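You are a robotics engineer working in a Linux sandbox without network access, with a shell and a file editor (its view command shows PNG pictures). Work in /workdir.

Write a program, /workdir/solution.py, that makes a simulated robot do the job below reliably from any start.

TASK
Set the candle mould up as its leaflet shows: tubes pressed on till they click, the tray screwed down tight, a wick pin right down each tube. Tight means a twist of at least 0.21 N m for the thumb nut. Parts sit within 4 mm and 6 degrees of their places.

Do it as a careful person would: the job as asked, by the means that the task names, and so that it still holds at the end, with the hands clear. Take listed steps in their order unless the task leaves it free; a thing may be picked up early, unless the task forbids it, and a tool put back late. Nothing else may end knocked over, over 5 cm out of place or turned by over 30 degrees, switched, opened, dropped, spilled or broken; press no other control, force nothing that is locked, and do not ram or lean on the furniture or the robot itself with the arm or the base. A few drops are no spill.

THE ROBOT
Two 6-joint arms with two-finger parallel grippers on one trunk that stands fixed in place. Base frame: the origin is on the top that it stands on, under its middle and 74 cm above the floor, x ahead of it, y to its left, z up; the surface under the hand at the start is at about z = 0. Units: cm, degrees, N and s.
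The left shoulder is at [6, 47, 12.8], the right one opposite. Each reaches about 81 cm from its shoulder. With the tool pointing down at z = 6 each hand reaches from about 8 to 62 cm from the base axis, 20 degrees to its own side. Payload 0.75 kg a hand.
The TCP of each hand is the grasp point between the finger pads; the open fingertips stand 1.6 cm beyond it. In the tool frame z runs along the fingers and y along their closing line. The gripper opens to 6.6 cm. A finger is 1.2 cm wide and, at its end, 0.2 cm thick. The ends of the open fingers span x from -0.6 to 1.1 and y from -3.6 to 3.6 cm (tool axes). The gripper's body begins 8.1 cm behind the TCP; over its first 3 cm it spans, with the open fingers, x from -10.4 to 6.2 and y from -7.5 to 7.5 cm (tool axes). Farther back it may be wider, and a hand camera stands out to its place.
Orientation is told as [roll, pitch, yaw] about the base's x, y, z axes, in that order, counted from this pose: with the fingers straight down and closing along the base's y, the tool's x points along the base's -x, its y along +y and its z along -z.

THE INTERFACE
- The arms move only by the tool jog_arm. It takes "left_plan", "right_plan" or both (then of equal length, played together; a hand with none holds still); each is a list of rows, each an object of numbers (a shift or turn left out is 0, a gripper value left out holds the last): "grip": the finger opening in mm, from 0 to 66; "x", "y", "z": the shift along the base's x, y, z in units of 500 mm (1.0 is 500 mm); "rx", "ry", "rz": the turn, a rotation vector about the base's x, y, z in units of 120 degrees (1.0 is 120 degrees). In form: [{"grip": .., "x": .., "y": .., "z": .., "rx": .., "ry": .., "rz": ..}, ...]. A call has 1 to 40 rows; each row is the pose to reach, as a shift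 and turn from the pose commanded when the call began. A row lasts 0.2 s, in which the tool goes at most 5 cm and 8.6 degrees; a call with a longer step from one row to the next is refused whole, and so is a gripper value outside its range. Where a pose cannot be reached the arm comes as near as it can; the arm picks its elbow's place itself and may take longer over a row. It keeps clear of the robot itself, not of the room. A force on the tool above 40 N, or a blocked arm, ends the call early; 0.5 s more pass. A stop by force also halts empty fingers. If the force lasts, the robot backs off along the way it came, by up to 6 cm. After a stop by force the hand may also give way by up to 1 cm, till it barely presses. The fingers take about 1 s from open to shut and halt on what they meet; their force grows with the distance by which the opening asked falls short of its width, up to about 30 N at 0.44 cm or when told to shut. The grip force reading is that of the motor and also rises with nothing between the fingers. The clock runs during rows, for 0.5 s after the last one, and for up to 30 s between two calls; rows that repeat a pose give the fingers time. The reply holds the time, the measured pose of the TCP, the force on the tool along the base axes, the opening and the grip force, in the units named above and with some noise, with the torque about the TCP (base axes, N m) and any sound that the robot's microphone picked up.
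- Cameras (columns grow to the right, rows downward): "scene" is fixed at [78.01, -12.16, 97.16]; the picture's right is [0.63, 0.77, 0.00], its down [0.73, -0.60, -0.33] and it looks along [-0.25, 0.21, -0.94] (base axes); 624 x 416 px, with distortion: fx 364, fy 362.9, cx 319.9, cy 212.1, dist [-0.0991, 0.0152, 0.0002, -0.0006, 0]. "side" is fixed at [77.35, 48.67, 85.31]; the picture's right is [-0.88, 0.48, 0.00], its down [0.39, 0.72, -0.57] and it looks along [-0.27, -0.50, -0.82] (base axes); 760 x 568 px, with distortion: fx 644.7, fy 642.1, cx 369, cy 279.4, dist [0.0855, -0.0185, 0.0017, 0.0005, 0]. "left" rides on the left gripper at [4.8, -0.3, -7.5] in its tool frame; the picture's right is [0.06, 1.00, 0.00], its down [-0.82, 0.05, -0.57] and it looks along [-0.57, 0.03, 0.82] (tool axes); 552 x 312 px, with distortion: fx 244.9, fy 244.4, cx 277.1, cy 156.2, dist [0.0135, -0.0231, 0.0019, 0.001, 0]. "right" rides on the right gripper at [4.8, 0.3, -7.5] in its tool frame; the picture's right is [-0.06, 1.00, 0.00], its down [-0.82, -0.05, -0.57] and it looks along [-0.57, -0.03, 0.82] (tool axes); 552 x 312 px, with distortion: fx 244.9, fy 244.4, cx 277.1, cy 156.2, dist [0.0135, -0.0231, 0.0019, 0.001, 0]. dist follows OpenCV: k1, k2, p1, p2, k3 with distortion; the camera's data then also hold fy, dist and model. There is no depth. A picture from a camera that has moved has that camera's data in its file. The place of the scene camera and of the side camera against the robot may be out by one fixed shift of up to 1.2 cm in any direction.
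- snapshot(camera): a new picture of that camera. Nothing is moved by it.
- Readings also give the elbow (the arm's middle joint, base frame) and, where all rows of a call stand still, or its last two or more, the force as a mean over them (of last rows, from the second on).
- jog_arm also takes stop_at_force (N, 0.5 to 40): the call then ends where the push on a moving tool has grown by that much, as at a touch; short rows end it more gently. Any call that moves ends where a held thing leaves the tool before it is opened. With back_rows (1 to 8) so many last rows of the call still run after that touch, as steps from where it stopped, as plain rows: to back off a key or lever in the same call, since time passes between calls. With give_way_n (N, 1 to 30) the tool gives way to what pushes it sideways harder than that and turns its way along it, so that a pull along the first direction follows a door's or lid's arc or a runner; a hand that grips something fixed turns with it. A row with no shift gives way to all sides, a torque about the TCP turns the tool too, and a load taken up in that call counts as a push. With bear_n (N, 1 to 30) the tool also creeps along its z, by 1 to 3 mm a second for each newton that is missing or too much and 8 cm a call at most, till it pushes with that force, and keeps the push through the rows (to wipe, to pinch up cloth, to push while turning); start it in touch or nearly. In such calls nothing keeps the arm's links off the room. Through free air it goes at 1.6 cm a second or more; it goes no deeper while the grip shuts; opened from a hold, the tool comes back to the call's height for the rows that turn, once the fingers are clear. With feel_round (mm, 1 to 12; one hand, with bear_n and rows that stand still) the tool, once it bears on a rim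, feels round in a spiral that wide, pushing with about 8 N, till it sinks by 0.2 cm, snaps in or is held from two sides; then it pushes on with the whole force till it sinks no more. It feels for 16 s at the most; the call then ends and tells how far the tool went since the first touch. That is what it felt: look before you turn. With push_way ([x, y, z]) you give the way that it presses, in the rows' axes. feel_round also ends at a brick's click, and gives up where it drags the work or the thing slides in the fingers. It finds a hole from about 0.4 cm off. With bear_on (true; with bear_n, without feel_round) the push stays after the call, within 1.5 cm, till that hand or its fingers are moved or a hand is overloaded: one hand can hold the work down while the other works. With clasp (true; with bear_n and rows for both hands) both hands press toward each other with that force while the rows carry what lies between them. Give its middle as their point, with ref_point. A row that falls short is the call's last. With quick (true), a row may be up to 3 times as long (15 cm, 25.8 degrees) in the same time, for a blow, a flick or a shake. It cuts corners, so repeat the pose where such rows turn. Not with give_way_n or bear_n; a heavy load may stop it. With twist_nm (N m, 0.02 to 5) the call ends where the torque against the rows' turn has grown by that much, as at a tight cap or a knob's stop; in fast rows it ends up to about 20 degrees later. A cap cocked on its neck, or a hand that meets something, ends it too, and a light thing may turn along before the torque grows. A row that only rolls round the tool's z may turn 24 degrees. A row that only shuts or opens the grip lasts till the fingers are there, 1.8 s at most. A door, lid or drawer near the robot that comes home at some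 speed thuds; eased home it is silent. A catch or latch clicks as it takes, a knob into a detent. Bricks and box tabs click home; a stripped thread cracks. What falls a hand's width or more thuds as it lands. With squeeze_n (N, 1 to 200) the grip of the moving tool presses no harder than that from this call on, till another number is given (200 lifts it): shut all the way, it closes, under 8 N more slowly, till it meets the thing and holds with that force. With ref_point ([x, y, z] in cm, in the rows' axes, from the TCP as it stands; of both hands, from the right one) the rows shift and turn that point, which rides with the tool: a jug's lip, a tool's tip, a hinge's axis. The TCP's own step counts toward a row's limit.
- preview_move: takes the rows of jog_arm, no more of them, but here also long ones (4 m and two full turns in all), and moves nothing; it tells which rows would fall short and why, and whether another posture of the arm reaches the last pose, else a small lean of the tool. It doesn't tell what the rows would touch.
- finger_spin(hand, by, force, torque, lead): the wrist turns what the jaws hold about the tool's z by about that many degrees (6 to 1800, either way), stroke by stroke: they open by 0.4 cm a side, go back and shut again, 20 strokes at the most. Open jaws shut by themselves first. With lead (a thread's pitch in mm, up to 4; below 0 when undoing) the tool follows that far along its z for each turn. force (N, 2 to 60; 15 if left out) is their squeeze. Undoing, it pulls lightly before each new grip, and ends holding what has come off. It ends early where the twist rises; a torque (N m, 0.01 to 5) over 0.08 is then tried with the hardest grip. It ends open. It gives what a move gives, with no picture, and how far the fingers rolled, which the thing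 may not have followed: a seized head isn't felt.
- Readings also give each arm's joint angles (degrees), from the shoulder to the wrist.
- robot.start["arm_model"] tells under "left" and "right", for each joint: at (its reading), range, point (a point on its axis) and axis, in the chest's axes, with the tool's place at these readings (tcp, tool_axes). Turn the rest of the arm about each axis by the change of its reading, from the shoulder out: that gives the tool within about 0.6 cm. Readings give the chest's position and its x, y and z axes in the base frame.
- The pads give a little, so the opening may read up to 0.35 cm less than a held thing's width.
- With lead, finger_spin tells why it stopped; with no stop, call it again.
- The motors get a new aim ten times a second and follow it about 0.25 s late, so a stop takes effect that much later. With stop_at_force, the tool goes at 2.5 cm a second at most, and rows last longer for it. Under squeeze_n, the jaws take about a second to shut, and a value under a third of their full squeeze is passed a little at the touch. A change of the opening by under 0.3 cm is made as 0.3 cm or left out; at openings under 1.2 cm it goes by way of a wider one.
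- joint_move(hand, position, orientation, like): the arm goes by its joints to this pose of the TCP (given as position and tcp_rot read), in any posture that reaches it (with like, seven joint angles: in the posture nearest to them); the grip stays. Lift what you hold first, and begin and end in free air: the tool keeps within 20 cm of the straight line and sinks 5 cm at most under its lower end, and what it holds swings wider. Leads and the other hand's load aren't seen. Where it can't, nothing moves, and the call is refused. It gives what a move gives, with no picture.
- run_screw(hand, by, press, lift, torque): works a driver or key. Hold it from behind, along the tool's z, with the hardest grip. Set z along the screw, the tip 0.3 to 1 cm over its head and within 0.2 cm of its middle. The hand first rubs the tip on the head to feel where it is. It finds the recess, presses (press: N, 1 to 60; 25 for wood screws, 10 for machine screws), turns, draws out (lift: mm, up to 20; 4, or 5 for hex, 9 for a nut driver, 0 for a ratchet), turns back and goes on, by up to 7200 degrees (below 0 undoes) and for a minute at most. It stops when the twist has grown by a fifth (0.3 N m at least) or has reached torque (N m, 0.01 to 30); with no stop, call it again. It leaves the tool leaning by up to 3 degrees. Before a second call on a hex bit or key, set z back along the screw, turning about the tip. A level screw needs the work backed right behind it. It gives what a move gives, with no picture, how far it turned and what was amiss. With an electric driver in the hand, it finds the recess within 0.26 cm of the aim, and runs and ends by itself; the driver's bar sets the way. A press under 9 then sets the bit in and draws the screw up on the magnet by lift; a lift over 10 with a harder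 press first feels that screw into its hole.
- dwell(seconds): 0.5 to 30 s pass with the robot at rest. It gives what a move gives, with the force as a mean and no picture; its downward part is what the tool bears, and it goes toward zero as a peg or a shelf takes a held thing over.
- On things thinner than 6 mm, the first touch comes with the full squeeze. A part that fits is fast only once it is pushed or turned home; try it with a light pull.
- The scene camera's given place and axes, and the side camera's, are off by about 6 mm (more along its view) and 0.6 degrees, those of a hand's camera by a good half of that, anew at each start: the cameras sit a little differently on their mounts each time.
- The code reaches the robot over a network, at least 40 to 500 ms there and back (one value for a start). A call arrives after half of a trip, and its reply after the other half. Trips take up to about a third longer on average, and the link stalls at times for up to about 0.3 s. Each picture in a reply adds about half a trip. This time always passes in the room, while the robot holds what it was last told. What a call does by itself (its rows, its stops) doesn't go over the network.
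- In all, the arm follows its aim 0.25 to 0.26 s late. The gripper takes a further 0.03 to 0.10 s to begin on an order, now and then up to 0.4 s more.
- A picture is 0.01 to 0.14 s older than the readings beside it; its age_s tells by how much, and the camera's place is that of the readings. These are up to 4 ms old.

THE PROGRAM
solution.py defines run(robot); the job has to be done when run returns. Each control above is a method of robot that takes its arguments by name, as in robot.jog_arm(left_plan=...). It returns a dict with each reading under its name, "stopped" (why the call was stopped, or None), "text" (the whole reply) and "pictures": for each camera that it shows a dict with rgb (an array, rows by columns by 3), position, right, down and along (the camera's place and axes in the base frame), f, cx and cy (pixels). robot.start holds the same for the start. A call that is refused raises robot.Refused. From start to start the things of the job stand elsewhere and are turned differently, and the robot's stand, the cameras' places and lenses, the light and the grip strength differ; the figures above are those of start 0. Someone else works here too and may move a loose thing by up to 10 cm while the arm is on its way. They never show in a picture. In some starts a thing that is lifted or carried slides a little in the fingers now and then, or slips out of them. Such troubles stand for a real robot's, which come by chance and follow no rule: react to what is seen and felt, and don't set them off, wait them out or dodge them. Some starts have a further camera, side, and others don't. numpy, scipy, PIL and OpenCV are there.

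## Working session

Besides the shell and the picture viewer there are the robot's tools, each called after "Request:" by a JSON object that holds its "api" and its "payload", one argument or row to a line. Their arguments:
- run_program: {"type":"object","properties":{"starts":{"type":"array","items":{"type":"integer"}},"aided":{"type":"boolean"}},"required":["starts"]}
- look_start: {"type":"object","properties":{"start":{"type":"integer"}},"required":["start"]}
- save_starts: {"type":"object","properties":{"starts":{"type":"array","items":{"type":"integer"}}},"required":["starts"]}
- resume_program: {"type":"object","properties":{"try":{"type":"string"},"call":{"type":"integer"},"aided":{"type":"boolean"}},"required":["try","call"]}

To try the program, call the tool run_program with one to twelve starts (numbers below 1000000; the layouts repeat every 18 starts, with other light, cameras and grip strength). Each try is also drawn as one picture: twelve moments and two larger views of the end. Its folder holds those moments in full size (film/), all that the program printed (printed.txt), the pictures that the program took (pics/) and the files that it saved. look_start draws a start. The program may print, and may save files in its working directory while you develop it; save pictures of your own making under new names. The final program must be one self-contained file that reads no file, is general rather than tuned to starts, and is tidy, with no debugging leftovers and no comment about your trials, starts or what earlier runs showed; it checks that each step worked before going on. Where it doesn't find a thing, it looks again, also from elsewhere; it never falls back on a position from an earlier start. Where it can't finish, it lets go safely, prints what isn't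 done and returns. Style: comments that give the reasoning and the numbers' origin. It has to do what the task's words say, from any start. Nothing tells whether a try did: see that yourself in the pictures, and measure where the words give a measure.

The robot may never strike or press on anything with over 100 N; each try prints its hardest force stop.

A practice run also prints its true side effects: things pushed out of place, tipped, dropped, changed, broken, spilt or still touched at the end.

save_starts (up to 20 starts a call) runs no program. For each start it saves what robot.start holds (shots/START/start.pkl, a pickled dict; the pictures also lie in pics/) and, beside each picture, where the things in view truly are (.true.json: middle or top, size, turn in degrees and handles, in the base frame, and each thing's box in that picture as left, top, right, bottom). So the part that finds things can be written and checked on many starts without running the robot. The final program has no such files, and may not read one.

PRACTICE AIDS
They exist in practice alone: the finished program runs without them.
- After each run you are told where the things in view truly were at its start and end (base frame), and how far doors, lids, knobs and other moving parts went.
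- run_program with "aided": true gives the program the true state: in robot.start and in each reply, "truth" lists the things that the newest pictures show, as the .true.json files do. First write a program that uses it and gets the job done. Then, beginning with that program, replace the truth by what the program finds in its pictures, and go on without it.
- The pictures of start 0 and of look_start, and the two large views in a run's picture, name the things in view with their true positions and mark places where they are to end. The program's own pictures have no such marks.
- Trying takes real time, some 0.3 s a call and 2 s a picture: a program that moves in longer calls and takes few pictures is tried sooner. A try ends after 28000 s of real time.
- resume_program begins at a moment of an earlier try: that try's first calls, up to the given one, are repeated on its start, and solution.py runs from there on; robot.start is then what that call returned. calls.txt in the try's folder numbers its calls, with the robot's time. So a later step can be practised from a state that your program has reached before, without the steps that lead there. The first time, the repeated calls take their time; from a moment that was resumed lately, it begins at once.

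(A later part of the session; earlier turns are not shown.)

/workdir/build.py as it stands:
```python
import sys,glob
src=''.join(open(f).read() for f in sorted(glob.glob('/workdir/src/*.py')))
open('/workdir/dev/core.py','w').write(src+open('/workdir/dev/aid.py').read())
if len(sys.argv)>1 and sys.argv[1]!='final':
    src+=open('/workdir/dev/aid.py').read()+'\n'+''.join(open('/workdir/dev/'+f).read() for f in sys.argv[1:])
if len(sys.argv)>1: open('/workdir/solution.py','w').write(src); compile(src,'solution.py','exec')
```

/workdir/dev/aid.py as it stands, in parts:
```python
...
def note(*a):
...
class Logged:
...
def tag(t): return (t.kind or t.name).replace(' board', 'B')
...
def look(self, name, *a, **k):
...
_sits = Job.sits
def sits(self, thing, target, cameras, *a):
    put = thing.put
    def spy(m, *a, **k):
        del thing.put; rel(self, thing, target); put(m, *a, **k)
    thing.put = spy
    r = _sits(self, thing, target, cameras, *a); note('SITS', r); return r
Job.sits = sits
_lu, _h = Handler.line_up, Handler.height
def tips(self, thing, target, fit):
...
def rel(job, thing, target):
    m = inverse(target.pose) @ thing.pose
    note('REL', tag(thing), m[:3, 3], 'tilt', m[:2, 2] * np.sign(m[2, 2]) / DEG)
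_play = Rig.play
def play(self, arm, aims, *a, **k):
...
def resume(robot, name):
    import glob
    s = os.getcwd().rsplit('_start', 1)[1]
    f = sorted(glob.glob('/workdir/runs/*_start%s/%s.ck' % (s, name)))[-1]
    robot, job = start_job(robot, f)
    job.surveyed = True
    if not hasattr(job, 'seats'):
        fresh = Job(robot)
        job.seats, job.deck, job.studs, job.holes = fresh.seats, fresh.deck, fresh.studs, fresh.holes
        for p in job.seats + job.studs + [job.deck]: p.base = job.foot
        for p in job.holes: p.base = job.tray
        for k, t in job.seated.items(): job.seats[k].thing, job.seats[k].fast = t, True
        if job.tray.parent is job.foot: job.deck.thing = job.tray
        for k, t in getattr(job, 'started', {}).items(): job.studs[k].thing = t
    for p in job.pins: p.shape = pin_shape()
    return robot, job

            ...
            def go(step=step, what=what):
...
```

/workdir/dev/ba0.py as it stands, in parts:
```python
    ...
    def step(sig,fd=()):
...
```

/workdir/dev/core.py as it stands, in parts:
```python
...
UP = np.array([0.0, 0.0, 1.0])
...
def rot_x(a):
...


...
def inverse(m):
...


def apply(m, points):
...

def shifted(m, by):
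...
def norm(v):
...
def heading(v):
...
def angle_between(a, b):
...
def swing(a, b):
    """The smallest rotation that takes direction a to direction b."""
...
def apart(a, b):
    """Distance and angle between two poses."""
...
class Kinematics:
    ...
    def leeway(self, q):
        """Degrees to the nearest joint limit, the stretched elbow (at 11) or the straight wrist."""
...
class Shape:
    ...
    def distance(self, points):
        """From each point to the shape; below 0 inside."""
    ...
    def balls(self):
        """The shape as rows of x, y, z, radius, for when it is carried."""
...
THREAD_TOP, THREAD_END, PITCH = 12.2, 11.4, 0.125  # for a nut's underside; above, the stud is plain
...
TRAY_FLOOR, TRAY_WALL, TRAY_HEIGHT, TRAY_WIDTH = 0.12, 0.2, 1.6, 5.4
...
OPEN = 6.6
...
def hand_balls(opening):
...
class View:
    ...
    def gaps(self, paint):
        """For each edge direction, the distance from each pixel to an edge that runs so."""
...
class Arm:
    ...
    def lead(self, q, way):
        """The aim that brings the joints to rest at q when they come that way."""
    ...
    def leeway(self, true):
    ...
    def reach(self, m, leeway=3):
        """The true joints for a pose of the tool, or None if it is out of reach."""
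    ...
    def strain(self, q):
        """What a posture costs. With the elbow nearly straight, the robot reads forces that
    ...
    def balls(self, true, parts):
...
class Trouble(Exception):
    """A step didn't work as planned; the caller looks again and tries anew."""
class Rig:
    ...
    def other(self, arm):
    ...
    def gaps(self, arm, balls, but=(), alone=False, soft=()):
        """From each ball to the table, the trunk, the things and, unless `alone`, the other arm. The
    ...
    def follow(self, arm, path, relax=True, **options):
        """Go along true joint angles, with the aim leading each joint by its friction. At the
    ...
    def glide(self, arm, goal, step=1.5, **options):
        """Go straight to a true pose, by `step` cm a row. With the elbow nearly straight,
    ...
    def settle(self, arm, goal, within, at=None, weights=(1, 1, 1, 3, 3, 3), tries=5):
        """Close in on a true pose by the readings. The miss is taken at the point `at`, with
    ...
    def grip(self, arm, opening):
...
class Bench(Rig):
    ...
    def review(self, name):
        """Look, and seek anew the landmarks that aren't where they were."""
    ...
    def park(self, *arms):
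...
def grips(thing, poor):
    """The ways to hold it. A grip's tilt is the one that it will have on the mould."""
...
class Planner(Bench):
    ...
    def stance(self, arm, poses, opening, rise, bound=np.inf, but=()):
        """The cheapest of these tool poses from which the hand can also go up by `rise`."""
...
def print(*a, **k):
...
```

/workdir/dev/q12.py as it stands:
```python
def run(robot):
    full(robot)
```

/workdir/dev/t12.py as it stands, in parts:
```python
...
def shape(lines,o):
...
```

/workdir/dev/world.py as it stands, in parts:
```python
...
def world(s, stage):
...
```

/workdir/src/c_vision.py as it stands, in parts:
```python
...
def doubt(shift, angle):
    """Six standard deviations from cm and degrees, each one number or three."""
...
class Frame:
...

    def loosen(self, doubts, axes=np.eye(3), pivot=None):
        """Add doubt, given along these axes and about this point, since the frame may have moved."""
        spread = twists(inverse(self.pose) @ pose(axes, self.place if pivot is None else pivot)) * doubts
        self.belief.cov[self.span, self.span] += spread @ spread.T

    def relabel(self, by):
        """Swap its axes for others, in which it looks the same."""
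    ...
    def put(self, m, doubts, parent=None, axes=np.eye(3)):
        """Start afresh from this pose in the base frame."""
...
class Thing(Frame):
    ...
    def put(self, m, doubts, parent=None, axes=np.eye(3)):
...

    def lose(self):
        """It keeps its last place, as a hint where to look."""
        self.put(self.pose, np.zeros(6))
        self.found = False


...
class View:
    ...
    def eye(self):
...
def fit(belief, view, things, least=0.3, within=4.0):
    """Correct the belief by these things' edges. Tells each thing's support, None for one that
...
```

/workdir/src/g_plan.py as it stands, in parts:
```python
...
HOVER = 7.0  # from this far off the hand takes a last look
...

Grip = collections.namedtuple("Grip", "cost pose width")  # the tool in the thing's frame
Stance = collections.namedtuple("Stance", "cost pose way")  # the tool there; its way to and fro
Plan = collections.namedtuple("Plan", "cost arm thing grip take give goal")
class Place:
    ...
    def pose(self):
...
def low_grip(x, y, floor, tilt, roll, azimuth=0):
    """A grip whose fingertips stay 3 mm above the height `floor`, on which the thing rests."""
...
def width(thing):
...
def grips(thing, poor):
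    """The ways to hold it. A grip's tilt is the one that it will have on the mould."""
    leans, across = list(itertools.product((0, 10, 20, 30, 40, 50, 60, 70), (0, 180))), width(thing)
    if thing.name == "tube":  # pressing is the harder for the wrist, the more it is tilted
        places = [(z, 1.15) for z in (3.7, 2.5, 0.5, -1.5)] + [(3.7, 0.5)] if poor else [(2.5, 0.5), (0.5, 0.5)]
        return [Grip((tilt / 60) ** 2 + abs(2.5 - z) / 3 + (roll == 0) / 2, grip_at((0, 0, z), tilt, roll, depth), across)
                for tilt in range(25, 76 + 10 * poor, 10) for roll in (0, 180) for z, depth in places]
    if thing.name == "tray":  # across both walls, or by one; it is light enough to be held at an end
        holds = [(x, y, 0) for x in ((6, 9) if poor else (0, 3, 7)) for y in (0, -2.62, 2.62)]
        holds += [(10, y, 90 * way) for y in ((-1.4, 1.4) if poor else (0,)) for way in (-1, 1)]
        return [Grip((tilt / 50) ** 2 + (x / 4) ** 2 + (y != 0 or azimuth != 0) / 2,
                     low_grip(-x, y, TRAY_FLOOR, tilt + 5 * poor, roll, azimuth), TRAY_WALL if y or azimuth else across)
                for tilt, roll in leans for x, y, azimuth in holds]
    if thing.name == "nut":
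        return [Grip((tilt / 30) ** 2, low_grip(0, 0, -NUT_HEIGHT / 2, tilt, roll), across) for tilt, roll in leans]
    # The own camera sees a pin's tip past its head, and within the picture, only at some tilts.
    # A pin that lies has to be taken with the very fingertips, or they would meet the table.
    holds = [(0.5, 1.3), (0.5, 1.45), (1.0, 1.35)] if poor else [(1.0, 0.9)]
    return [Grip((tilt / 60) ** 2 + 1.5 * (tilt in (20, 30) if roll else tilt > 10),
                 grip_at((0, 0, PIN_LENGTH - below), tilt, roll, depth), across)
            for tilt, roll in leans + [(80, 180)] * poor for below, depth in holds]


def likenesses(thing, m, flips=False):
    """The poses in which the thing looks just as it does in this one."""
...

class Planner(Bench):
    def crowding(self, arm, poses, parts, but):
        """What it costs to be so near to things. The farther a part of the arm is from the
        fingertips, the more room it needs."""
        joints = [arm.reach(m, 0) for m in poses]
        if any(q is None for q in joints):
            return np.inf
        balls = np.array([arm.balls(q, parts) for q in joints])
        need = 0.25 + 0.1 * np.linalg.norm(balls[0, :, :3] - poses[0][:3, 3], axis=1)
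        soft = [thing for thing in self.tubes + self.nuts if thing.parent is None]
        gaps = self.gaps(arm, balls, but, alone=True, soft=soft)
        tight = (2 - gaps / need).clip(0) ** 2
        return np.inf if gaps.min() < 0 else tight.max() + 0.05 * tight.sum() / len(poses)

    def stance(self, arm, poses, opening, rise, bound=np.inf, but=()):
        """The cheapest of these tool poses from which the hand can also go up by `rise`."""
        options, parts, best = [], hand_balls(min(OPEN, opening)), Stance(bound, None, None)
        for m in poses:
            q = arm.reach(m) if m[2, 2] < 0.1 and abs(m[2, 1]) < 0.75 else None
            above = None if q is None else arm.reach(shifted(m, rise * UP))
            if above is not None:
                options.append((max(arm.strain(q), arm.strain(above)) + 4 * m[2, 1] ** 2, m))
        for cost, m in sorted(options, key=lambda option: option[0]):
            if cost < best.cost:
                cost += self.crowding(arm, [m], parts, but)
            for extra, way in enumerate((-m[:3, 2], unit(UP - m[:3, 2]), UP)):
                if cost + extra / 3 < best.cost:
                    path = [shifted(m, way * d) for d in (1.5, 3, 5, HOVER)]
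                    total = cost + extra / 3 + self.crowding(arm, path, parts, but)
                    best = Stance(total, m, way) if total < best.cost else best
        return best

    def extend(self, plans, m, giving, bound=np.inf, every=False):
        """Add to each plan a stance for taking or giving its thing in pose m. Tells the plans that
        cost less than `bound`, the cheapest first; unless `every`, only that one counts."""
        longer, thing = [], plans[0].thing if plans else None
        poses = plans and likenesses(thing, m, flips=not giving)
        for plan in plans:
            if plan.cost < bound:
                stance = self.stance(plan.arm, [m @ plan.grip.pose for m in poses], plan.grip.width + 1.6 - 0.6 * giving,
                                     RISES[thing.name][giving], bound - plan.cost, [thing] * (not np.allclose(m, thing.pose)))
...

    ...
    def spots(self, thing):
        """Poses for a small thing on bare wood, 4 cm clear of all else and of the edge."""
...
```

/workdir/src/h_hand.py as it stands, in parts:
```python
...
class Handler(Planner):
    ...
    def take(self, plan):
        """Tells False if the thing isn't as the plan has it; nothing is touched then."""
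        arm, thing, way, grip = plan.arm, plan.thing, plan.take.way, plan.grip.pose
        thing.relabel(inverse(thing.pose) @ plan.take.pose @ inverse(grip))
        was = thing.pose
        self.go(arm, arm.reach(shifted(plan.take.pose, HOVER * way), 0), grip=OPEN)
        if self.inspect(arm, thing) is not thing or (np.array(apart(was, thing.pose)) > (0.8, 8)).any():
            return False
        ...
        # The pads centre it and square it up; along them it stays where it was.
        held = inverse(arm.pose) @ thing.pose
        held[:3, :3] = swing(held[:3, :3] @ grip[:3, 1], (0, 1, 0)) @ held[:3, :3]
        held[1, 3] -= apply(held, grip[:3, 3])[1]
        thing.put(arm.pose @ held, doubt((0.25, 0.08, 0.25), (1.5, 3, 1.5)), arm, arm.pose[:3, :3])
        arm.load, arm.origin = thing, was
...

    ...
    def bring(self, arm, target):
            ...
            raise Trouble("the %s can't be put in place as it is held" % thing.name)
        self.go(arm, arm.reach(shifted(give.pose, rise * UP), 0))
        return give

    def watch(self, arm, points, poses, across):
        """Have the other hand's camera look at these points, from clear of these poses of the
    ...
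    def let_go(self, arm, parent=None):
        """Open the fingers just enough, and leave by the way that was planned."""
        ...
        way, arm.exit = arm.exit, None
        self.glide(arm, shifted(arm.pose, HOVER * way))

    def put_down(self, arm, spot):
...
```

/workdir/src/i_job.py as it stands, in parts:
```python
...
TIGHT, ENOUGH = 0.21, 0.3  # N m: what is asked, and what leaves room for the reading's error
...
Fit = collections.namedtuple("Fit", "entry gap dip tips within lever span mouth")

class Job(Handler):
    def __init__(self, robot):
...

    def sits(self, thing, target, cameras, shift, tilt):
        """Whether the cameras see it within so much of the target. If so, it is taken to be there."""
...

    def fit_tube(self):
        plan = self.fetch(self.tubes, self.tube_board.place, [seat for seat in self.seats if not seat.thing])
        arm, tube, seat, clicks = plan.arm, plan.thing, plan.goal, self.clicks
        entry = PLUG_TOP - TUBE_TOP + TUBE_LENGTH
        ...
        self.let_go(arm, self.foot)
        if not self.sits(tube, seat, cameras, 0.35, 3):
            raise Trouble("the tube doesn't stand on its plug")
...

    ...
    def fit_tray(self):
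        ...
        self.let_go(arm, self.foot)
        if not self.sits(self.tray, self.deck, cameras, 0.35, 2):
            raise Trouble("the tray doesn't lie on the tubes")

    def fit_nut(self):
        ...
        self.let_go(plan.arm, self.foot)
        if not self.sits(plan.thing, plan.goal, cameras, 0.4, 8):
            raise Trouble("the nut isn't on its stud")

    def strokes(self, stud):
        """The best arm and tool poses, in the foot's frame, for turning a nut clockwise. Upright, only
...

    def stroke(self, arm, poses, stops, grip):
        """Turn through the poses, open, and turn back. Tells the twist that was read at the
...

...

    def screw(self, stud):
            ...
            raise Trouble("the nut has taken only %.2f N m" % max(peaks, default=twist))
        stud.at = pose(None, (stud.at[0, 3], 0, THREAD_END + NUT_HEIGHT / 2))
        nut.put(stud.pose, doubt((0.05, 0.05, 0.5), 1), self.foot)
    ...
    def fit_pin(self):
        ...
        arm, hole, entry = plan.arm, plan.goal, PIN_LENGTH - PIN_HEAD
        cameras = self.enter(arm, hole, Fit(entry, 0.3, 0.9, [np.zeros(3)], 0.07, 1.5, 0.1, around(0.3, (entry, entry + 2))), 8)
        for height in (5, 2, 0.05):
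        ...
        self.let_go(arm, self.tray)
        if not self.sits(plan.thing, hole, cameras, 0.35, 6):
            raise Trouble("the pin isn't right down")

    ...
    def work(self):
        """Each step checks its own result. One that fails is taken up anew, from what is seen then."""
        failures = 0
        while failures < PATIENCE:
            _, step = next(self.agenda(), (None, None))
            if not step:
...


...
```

```bash
cd /workdir; python3 - <<'E'
def sub(f,a,b,n=1):
    s=open(f).read(); assert s.count(a)==n,(f,a,s.count(a)); open(f,'w').write(s.replace(a,b))
sub('src/c_vision.py','''    def lose(self):''','''    def loosen(self, doubts, axes=np.eye(3), pivot=None):
        super().loosen(doubts, axes, pivot)
        if self.name in ("tube", "nut", "pin"):  # no picture tells a round thing's spin, so it is left alone
            self.belief.cov[self.span.stop - 1, :] = self.belief.cov[:, self.span.stop - 1] = 0

    def lose(self):''')
sub('src/g_plan.py','''class Planner(Bench):
''','''class Planner(Bench):
    def __init__(self, robot):
        super().__init__(robot)
        self.tried = []  # tool poses that the present step has been after; a third try is made otherwise

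''')
sub('src/g_plan.py','''                options.append((max(arm.strain(q), arm.strain(above)) + 4 * m[2, 1] ** 2, m))
''','''                tries = sum((np.array(apart(m, other)) < (2, 22)).all() for other in self.tried)
                cost = max(arm.strain(q), arm.strain(above)) + 4 * m[2, 1] ** 2 + 4 * max(0, tries - 1)
                options.append((cost, m))
''')
sub('src/h_hand.py','''        was = thing.pose
        self.go(''','''        was = thing.pose
        self.tried.append(plan.take.pose)
        self.go(''')
sub('src/h_hand.py','''        self.go(arm, arm.reach(shifted(give.pose, rise * UP), 0))
''','''        self.tried.append(give.pose)
        self.go(arm, arm.reach(shifted(give.pose, rise * UP), 0))
''')
sub('src/h_hand.py','''        self.glide(arm, shifted(arm.pose, HOVER * way))
''','''        away = [shifted(arm.pose, far * way) for far in np.arange(HOVER, 1, -1)]
        self.glide(arm, next((m for m in away if arm.reach(m, 0) is not None), away[-1]))
''')
sub('src/i_job.py','''                step()
                failures = 0
''','''                step()
                failures, self.tried = 0, []
''')
s=open('src/i_job.py').read()
a=s.index('    def sits('); b=s.index('    def fit_tube(')
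s=s[:a]+'''    def sits(self, arm, thing, target, cameras, shift, tilt):
        """Whether the thing that the arm has let go is seen within so much of the target. If so, it is
        taken to be there. A wrong no costs much, so it takes three looks from different sides."""
        left, point = thing.state, thing.shape.spots.mean(0)
        for again in (1, 1, 0):
            seen = max(self.look(name, thing).verdict[thing] or 0 for name in cameras)
            off = inverse(target.pose) @ thing.pose
            turned = min(apart(np.eye(4), m)[1] for m in likenesses(thing, off)) * (thing is self.tray)
            if seen > 0.4 and norm(apply(off, point) - point) < shift and max(
                    turned, angle_between(off[:3, 2], UP)) < tilt:
                thing.put(target.pose, doubt(0.05, 3 / thing.radius), target.base)
                target.thing = thing
                return True
            if again:
                thing.put(target.base.pose @ left, doubt(0.25, 3), target.base)
                cameras = self.watch(arm, apply(target.pose, thing.shape.spots), [], cameras[0])
        thing.put(thing.pose, doubt(0.2, 2))  # it counts as loose
        thing.found = seen > 0.5
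        return False

'''+s[b:]
for x in ('tube, seat','self.tray, self.deck','plan.thing, hole'): s=s.replace('self.sits('+x,'self.sits(arm, '+x)
s=s.replace('self.sits(plan.thing, plan.goal','self.sits(plan.arm, plan.thing, plan.goal')
s=s.replace('Fit(entry, 0.3, 0.9, [np','Fit(entry, 0.4, 0.9, [np')
a=s.index('    def stroke('); b=s.index('        stud.at = pose(')
s=s[:a]+'''    def stroke(self, arm, poses, stops, idle=None):
        """Turn through the poses, open, and turn back. Tells the twist that was read at the `stops`
        (numbers of poses). With `idle`, an empty stroke's readings, it takes the nut along, tells
        what comes on top of those, and goes no farther than is enough."""
        def turn_through(steps, lead, relax):
            path = [arm.reach(shifted(self.foot.pose @ poses[k], -lead * k / 36 * UP), -4) for k in steps]
            if any(q is None for q in path) or self.follow(arm, path, relax)["stopped"]:
                raise Trouble("the %s hand can't go round the nut" % arm.side)

        self.look(arm.side)
        self.settle(arm, self.foot.pose @ poses[0], 0.15, weights=(1, 1, 0.6, 3, 3, 0.3), tries=2)
        if idle:
            self.grip(arm, 0)
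            if abs(arm.opening - arm.width) > 0.4:
                raise Trouble("the fingers closed to %.1f cm on the nut" % arm.opening)
        read = []
        for begin, end in zip([0, *stops], stops):
            turn_through(range(begin + 1, end + 1), PITCH, False)
            read.append(arm.torque[2] - (idle(end) if idle else 0))
            if idle and steady(read) > ENOUGH:
                break
        self.play(arm, [arm.lead(arm.q, 0)], grip=arm.width + 1)
        turn_through(range(end - 1, -1, -1), 0, True)
        return read

    def screw(self, stud):
        """Stroke by stroke down the thread. The twist that is read in an empty stroke is the wrist's
        friction. Near the thread's end the twist is read at every pose, in which it grows by about
        0.05 N m. If the pads slip before it is ENOUGH, a few more strokes get what they can."""
        (arm, poses), nut = self.strokes(stud), stud.thing
        self.park(self.other(arm))
        self.go(arm, arm.reach(shifted(self.foot.pose @ poses[0], 3.5 * UP), -4), grip=OPEN)
        self.review(arm.side)
        nut.loosen(doubt((0, 0, 0.4), 0))
        support = self.look(arm.side, nut).verdict[nut]
        if support is not None and support < 0.3:
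            nut.lose()
            stud.thing = None
            raise Trouble("the nut is no longer on its stud")
        arm.exit, arm.width, steps = UP, width(nut), range(1, len(poses))
        self.glide(arm, shifted(self.foot.pose @ poses[0], 2.3 * UP), grip=arm.width + 1)
        self.settle(arm, shifted(self.foot.pose @ poses[0], 2.3 * UP), 0.15)
        self.glide(arm, self.foot.pose @ poses[0], step=0.7)
        idle = np.polynomial.Polynomial.fit(steps, self.stroke(arm, poses, steps), 2 if len(steps) > 6 else 0)
        best, hard, thread = 0, 0, (THREAD_TOP - THREAD_END) / PITCH
        for turns in np.arange(1, 36 * (thread + 4) / len(steps)) * len(steps) / 36:
            read = self.stroke(arm, poses, steps if hard or turns > thread - 0.7 else steps[-1:], idle)
            best, hard = max(best, steady(read)), hard + (max(read) > 0.17)
            note('F twist %.2f turns %.2f' % (best, turns), np.array(read), idle(np.array(steps)) if turns < len(steps) / 35 else '')
            if best > ENOUGH or hard > 4 and best > TIGHT:
                break
        self.let_go(arm)
        if best < TIGHT:
            raise Trouble("the nut has taken only %.2f N m" % best)
'''+s[b:]
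s=s.replace('''class Job(Handler):''','''def steady(readings):
    """The highest mean of two successive readings; a single twist is read 0.03 N m off."""
    return max(np.convolve([0, *readings], (0.5, 0.5)))


class Job(Handler):''')
open('src/i_job.py','w').write(s)
sub('dev/aid.py','''def sits(self, thing, target, cameras, *a):''','''def sits(self, arm, thing, target, cameras, *a):''')
sub('dev/aid.py','''    put = thing.put
    def spy(m, *a, **k):
        del thing.put; rel(self, thing, target); put(m, *a, **k)
    thing.put = spy
    r = _sits(self, thing, target, cameras, *a); note('SITS', r); return r''','''    put = thing.put
    def spy(m, *a, **k):
        rel(self, thing, target); put(m, *a, **k)
    thing.put = spy
    try: r = _sits(self, arm, thing, target, cameras, *a)
    finally: del thing.put
    note('SITS', r); return r''')
sub('dev/aid.py',"note('REL', tag(thing), m[:3, 3],","p = thing.shape.spots.mean(0); note('REL', tag(thing), apply(m, p) - p,")
sub('dev/aid.py',"    job.surveyed = True\n","    job.surveyed = True; job.tried = getattr(job, 'tried', [])\n")
E
python3 build.py; cd dev; (python3 t36.py 0 tn > /tmp/a0 2>&1 & python3 t36.py 1 tn > /tmp/a1 2>&1; wait); sort -n /tmp/a0 /tmp/a1; cd ..; python3 dev/show.py 2 0.9 shots/8/pics/000_scene.png shots/8/pics/000_side.png || ls shots/8/pics
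```

```text
 0 T l  4.8 t40/40^ e57/97 | N l 13.0 t50/50v e68/71 | N l  2.7 t20/20^ e68/81 18s
 1 T l  7.5 t40/40v e51/95 | N l 11.2 t11/50v e71/66 | N l  2.8 t20/20^ e61/72 11s
 2 T r  4.6 t40/40^ e56/88 | N l  6.7 t50/50v e72/54 | N l  2.6 t10/10^ e71/63 2s
 3 T l  2.2 t30/30^ e69/97 | N l  6.2 t40/40^ e64/68 | N l  1.6 t20/20^ e58/78 3s
 4 T l  7.3 t40/40^ e53/89 | N l 11.7 t50/50v e141/71 | N l  2.6 t10/10^ e118/67 15s
 5 T l 10.8 t40/40^ e40/93 | N l 21.1 t13/60v e62/34 | N l  2.8 t10/10^ e55/69 17s
 6 T l  6.9 t40/40v e53/76 | N l  7.9 t 8/40^ e69/62 | N l  2.4 t58/10v e63/63 2s
 7 T r  8.1 t40/40v e50/79 | N l 15.5 t60/60v e60/50 | N l  2.8 t20/20^ e56/65 17s
 8 T    none    | N l 25.2 t20/20^ e100/82 det | N l  3.0 t20/20^ e100/57 25s
 9 T l  4.6 t40/40^ e56/76 | N l  6.9 t40/40^ e71/67 | N l  2.6 t10/10^ e59/66 2s
10 T r  4.8 t40/40^ e48/84 | N l 12.4 t21/60v e51/55 | N l  2.6 t10/10^ e116/64 13s
11 T l  5.7 t40/40^ e57/88 | N l  6.1 t40/40^ e63/64 | N l  2.6 t10/10^ e63/67 2s
12 T r  8.0 t40/40v e45/96 | N l  7.8 t50/50v e62/56 | N l  2.6 t52/10v e140/58 1s
13 T r  9.2 t50/50v e52/64 | N l 13.5 t50/50v e75/62 | N l  2.5 t10/10^ e67/65 15s
14 T r 10.5 t50/50v e46/84 | N l  2.4 t10/10^ e64/81 | N l  4.4 t40/40^ e88/58 2s
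15 T l  7.4 t40/40^ e55/105 | N l 14.0 t50/50v e70/54 | N l  2.4 t10/10^ e70/93 19s
16 T l  7.9 t40/40^ e49/90 | N l 13.6 t50/50v e63/66 | N l  2.6 t20/20^ e57/73 14s
17 T r  3.8 t40/40^ e60/75 | N l 16.4 t60/60v e123/49 | N l  2.7 t20/20^ e106/64 7s
```

View /workdir/view/a.png

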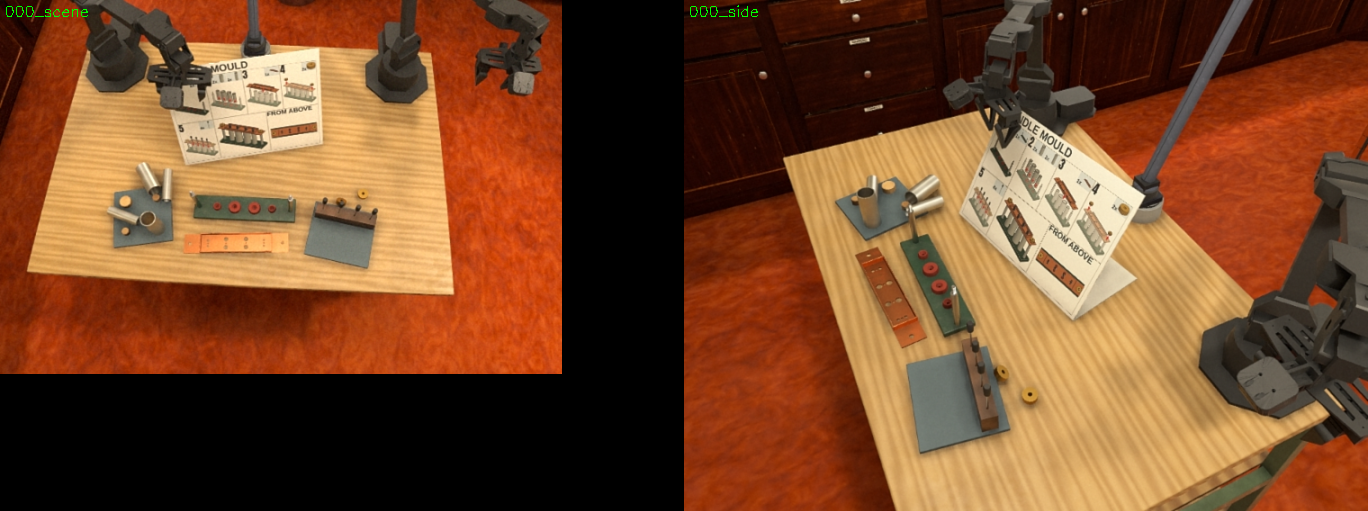

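```bash
cd /workdir/dev; cat > t37.py <<'E'
from world import *
import core
core.note=lambda *a: None
s=int(sys.argv[1])
for stage in (0,-1):
    j=world(s,stage); print('tray',j.tray.place,heading(j.tray.pose[:,0]),'foot',j.foot.place,heading(j.foot.pose[:,0]),'pinB',j.pin_board.place,'tubeB',j.tube_board.place)
    rows=[]
    for a in j.arms.values():
        for g in grips(j.tray,False)+grips(j.tray,True):
            for m in likenesses(j.tray,j.tray.pose):
                t=m@g.pose; q=a.reach(t,0)
                if q is None or t[2,2]>0.1: continue
                parts=hand_balls(min(OPEN,g.width+1.6)); b=a.balls(q,parts); gap=j.gaps(a,b[None],[],alone=True)[0]
                k=gap.argmin(); who=min([x for x in j.things if x.found],key=lambda x:x.shape.distance(apply(inverse(x.pose),b[k:k+1,:3]))[0])
                st=j.stance(a,[t],g.width+1.6,4)
                gv=j.stance(a,[m2@g.pose for m2 in likenesses(j.tray,j.deck.pose)],g.width+1,6.5,but=[j.tray])
                rows.append((gap.min(),a.side,g.pose[:3,3].round(1),round(angle_between(t[:3,2],-UP)),'^' if t[2,0]>0 else 'v','elbow %.0f lee %.0f'%(q[2],a.leeway(q)),who.name,k,'take %.1f give %.1f'%(st.cost,gv.cost)))
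    rows.sort(key=lambda r:-r[0])
    for r in rows[:14]: print('%.2f'%r[0],*r[1:])
    print(len(rows))
E
python3 t37.py 8
```

```text
tray [64.8 -0.6  0. ] 94.0 foot [54.7  1.1  0. ] 90.0 pinB [60.68 28.79  0.  ] tubeB [ 58.2 -28.3   0. ]
-1.51 right [-10.    1.7   2.2] 35 v elbow 40 lee 11 foot 56 take inf give 4.3
-1.71 left [-10.   -1.7   2.2] 35 v elbow 33 lee 7 tube 58 take inf give 0.1
-1.74 left [-7.5 -2.6  2.1] 50 v elbow 26 lee 0 foot 45 take inf give 0.6
-1.78 left [-9.4 -2.6  2.2] 45 v elbow 30 lee 4 foot 38 take inf give 1.2
-1.99 left [-9.8 -2.6  1.7] 45 ^ elbow 32 lee 4 foot 51 take inf give 3.1
-2.01 right [-10.    0.3   2.2] 40 v elbow 41 lee 10 foot 59 take inf give 5.0
-2.06 left [-7.9 -2.6  1.6] 50 ^ elbow 28 lee 1 foot 44 take inf give inf
-2.22 left [-9.8 -2.6  1.7] 75 v elbow 47 lee 3 pin 9 take inf give inf
-2.35 left [-9.6 -2.6  2. ] 55 v elbow 40 lee 6 pin 9 take inf give inf
-2.36 left [-10.   -2.2   1.7] 75 v elbow 65 lee 12 tube 39 take inf give 3.8
-2.38 right [-10.    2.2   1.9] 35 ^ elbow 43 lee 12 foot 58 take inf give 4.2
-2.39 right [-10.    0.8   1.8] 40 ^ elbow 44 lee 12 foot 59 take inf give 5.0
-2.41 right [-10.    0.7   1.8] 70 v elbow 68 lee 15 foot 58 take inf give inf
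-2.41 right [-10.    2.1   1.9] 65 v elbow 70 lee 18 tube 50 take inf give inf
69
tray [64.8 -0.6  0. ] 94.0 foot [54.7  1.1  0. ] 90.0 pinB [60.68 28.79  0.  ] tubeB [ 58.2 -28.3   0. ]
0.29 left [-10.    1.    2.2] 45 v elbow 34 lee 6 tray 12 take 11.5 give 0.1
0.18 left [-10.   -0.3   2.2] 40 v elbow 34 lee 7 foot 51 take 15.6 give 0.0
0.17 left [-10.    0.6   1.7] 45 ^ elbow 37 lee 7 foot 53 take 13.2 give 0.0
-0.23 left [-10.   -0.8   1.8] 40 ^ elbow 37 lee 8 foot 38 take inf give 0.0
-0.47 left [-10.   -1.7   2.2] 35 v elbow 33 lee 7 foot 51 take inf give 0.0
-0.78 left [-10.   -0.5   2.1] 50 v elbow 48 lee 12 foot 51 take inf give 0.1
-0.79 left [-10.    0.8   2. ] 55 v elbow 48 lee 10 foot 56 take inf give 0.3
-0.84 left [-10.   -2.2   1.9] 35 ^ elbow 36 lee 9 foot 38 take inf give 0.0
-1.02 left [-10.   -0.9   1.6] 50 ^ elbow 50 lee 12 foot 38 take inf give 0.1
-1.11 left [-10.   -2.2   1.7] 45 ^ elbow 50 lee 14 foot 38 take inf give 0.1
-1.15 left [-10.  -2.   2.] 55 v elbow 58 lee 15 foot 44 take inf give 0.6
-1.17 left [-10.   -1.8   2.2] 45 v elbow 49 lee 13 foot 51 take inf give 0.0
-1.17 left [-10.   -0.6   2. ] 60 v elbow 56 lee 13 foot 51 take inf give 0.9
-1.18 left [-10.    0.5   1.5] 55 ^ elbow 49 lee 10 foot 52 take inf give 0.3
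69
```

```bash
cd /workdir; python3 - <<'E'
def sub(f,a,b,n=1):
    s=open(f).read(); assert s.count(a)==n,(f,a,s.count(a)); open(f,'w').write(s.replace(a,b))
sub('src/g_plan.py','''Grip = collections.namedtuple("Grip", "cost pose width")  # the tool in the thing's frame
''','''# `pose` is the tool in the held thing's frame; `tip` is how the thing tips as the pads close on it.
Grip = collections.namedtuple("Grip", "cost pose width tip", defaults=[np.eye(4)])
''')
sub('src/g_plan.py','''        return [Grip((tilt / 50) ** 2 + (x / 4) ** 2 + (y != 0 or azimuth != 0) / 2,
                     low_grip(-x, y, TRAY_FLOOR, tilt + 5 * poor, roll, azimuth), TRAY_WALL if y or azimuth else across)
                for tilt, roll in leans for x, y, azimuth in holds]
''','''        square = [Grip((tilt / 50) ** 2 + (x / 4) ** 2 + (y != 0 or azimuth != 0) / 2,
                       low_grip(-x, y, TRAY_FLOOR, tilt + 5 * poor, roll, azimuth), TRAY_WALL if y or azimuth else across)
                  for tilt, roll in leans for x, y, azimuth in holds]
        # At the end of its reach the hand has to lean away from a side wall, and so tips the tray up.
        return square + [Grip((tilt / 50) ** 2 + (x / 4) ** 2 + tip / 5, low_grip(-x, y, 0.35, tilt, roll), TRAY_WALL,
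                              pose(None, (0, y, 0)) @ pose(rot_x(-tip * np.sign(y)), (0, 0, 0)) @ pose(None, (0, -y, 0)))
                         for tilt, roll in leans * poor for x in (7, 8.8) for y in (-2.62, 2.62) for tip in (12, 22)]
''')
sub('src/g_plan.py','''                stance = self.stance(plan.arm, [m @ plan.grip.pose for m in poses], plan.grip.width''','''                tool = plan.grip.pose if giving else plan.grip.tip @ plan.grip.pose
                stance = self.stance(plan.arm, [m @ tool for m in poses], plan.grip.width''')
sub('src/h_hand.py','''plan.take.way, plan.grip.pose
''','''plan.take.way, plan.grip.tip @ plan.grip.pose
''')
sub('src/h_hand.py','''        held = inverse(arm.pose) @ thing.pose
        held[:3, :3] = swing(held[:3, :3] @ grip[:3, 1], (0, 1, 0)) @ held[:3, :3]
        held[1, 3] -= apply(held, grip[:3, 3])[1]
''','''        held, grip = inverse(arm.pose) @ thing.pose @ plan.grip.tip, plan.grip.pose
        at = apply(held, grip[:3, 3]) * (1, 0, 1)
        held[:3, :3] = swing(held[:3, :3] @ grip[:3, 1], (0, 1, 0)) @ held[:3, :3]
        held[:3, 3] += at - apply(held, grip[:3, 3])
''')
sub('dev/t37.py','t=m@g.pose;','t=m@g.tip@g.pose;')
sub('dev/t37.py',"'take %.1f give %.1f'%(st.cost,gv.cost)","'take %.1f give %.1f'%(st.cost,gv.cost),'tip %.0f'%apart(g.tip,np.eye(4))[1]")
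sub('dev/t37.py','(0,-1)','(0,)')
E
python3 build.py; cd dev; python3 t37.py 8
```

```text
tray [64.8 -0.6  0. ] 94.0 foot [54.7  1.1  0. ] 90.0 pinB [60.68 28.79  0.  ] tubeB [ 58.2 -28.3   0. ]
0.40 right [-7.5  2.6  2.3] 51 v elbow 34 lee 4 tray 12 take 9.5 give 0.3 tip 12
0.29 right [-9.5  2.6  2.2] 32 ^ elbow 27 lee 5 tray 13 take inf give 3.3 tip 12
0.27 right [-9.5  2.6  2.2] 37 ^ elbow 51 lee 16 tray 13 take 7.9 give 3.3 tip 22
0.24 right [-9.1  2.6  2.4] 41 v elbow 35 lee 7 tray 29 take 9.4 give 0.4 tip 12
0.19 right [-9.3  2.6  2.3] 51 v elbow 39 lee 7 tray 31 take 8.3 give 1.7 tip 12
0.18 right [-9.6  2.6  2. ] 41 ^ elbow 36 lee 7 tube board 52 take 11.4 give 0.3 tip 12
0.18 right [-9.3  2.6  2.3] 53 v elbow 54 lee 14 tray 12 take 6.9 give 1.7 tip 22
0.12 right [-7.8  2.6  2. ] 41 ^ elbow 29 lee 4 foot 45 take 16.6 give 0.8 tip 12
0.04 right [-7.6  2.6  2.2] 61 v elbow 35 lee 2 tube board 56 take inf give 3.8 tip 12
0.04 right [-9.1  2.6  2.4] 45 v elbow 54 lee 16 foot 55 take 7.6 give 0.4 tip 22
-0.02 right [-7.5  2.6  2.3] 53 v elbow 51 lee 12 foot 53 take inf give 0.3 tip 22
-0.08 right [-9.   2.6  2.5] 32 v elbow 24 lee 4 foot 44 take inf give 5.1 tip 12
-0.08 right [-7.6  2.6  2.2] 62 v elbow 49 lee 8 tube board 56 take inf give 3.8 tip 22
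-0.08 right [-9.   2.6  2.5] 37 v elbow 50 lee 16 foot 43 take inf give 5.1 tip 22
157
```

```bash
cd /workdir; python3 build.py q12.py; df -h /workdir | tail -1; du -sh runs/037_start3; free -g | head -2
```

```text
/dev/vda        252G  5.4G   76G   7% /
243M	runs/037_start3
               total        used        free      shared  buff/cache   available
Mem:               3           0           3           0           0           3
```

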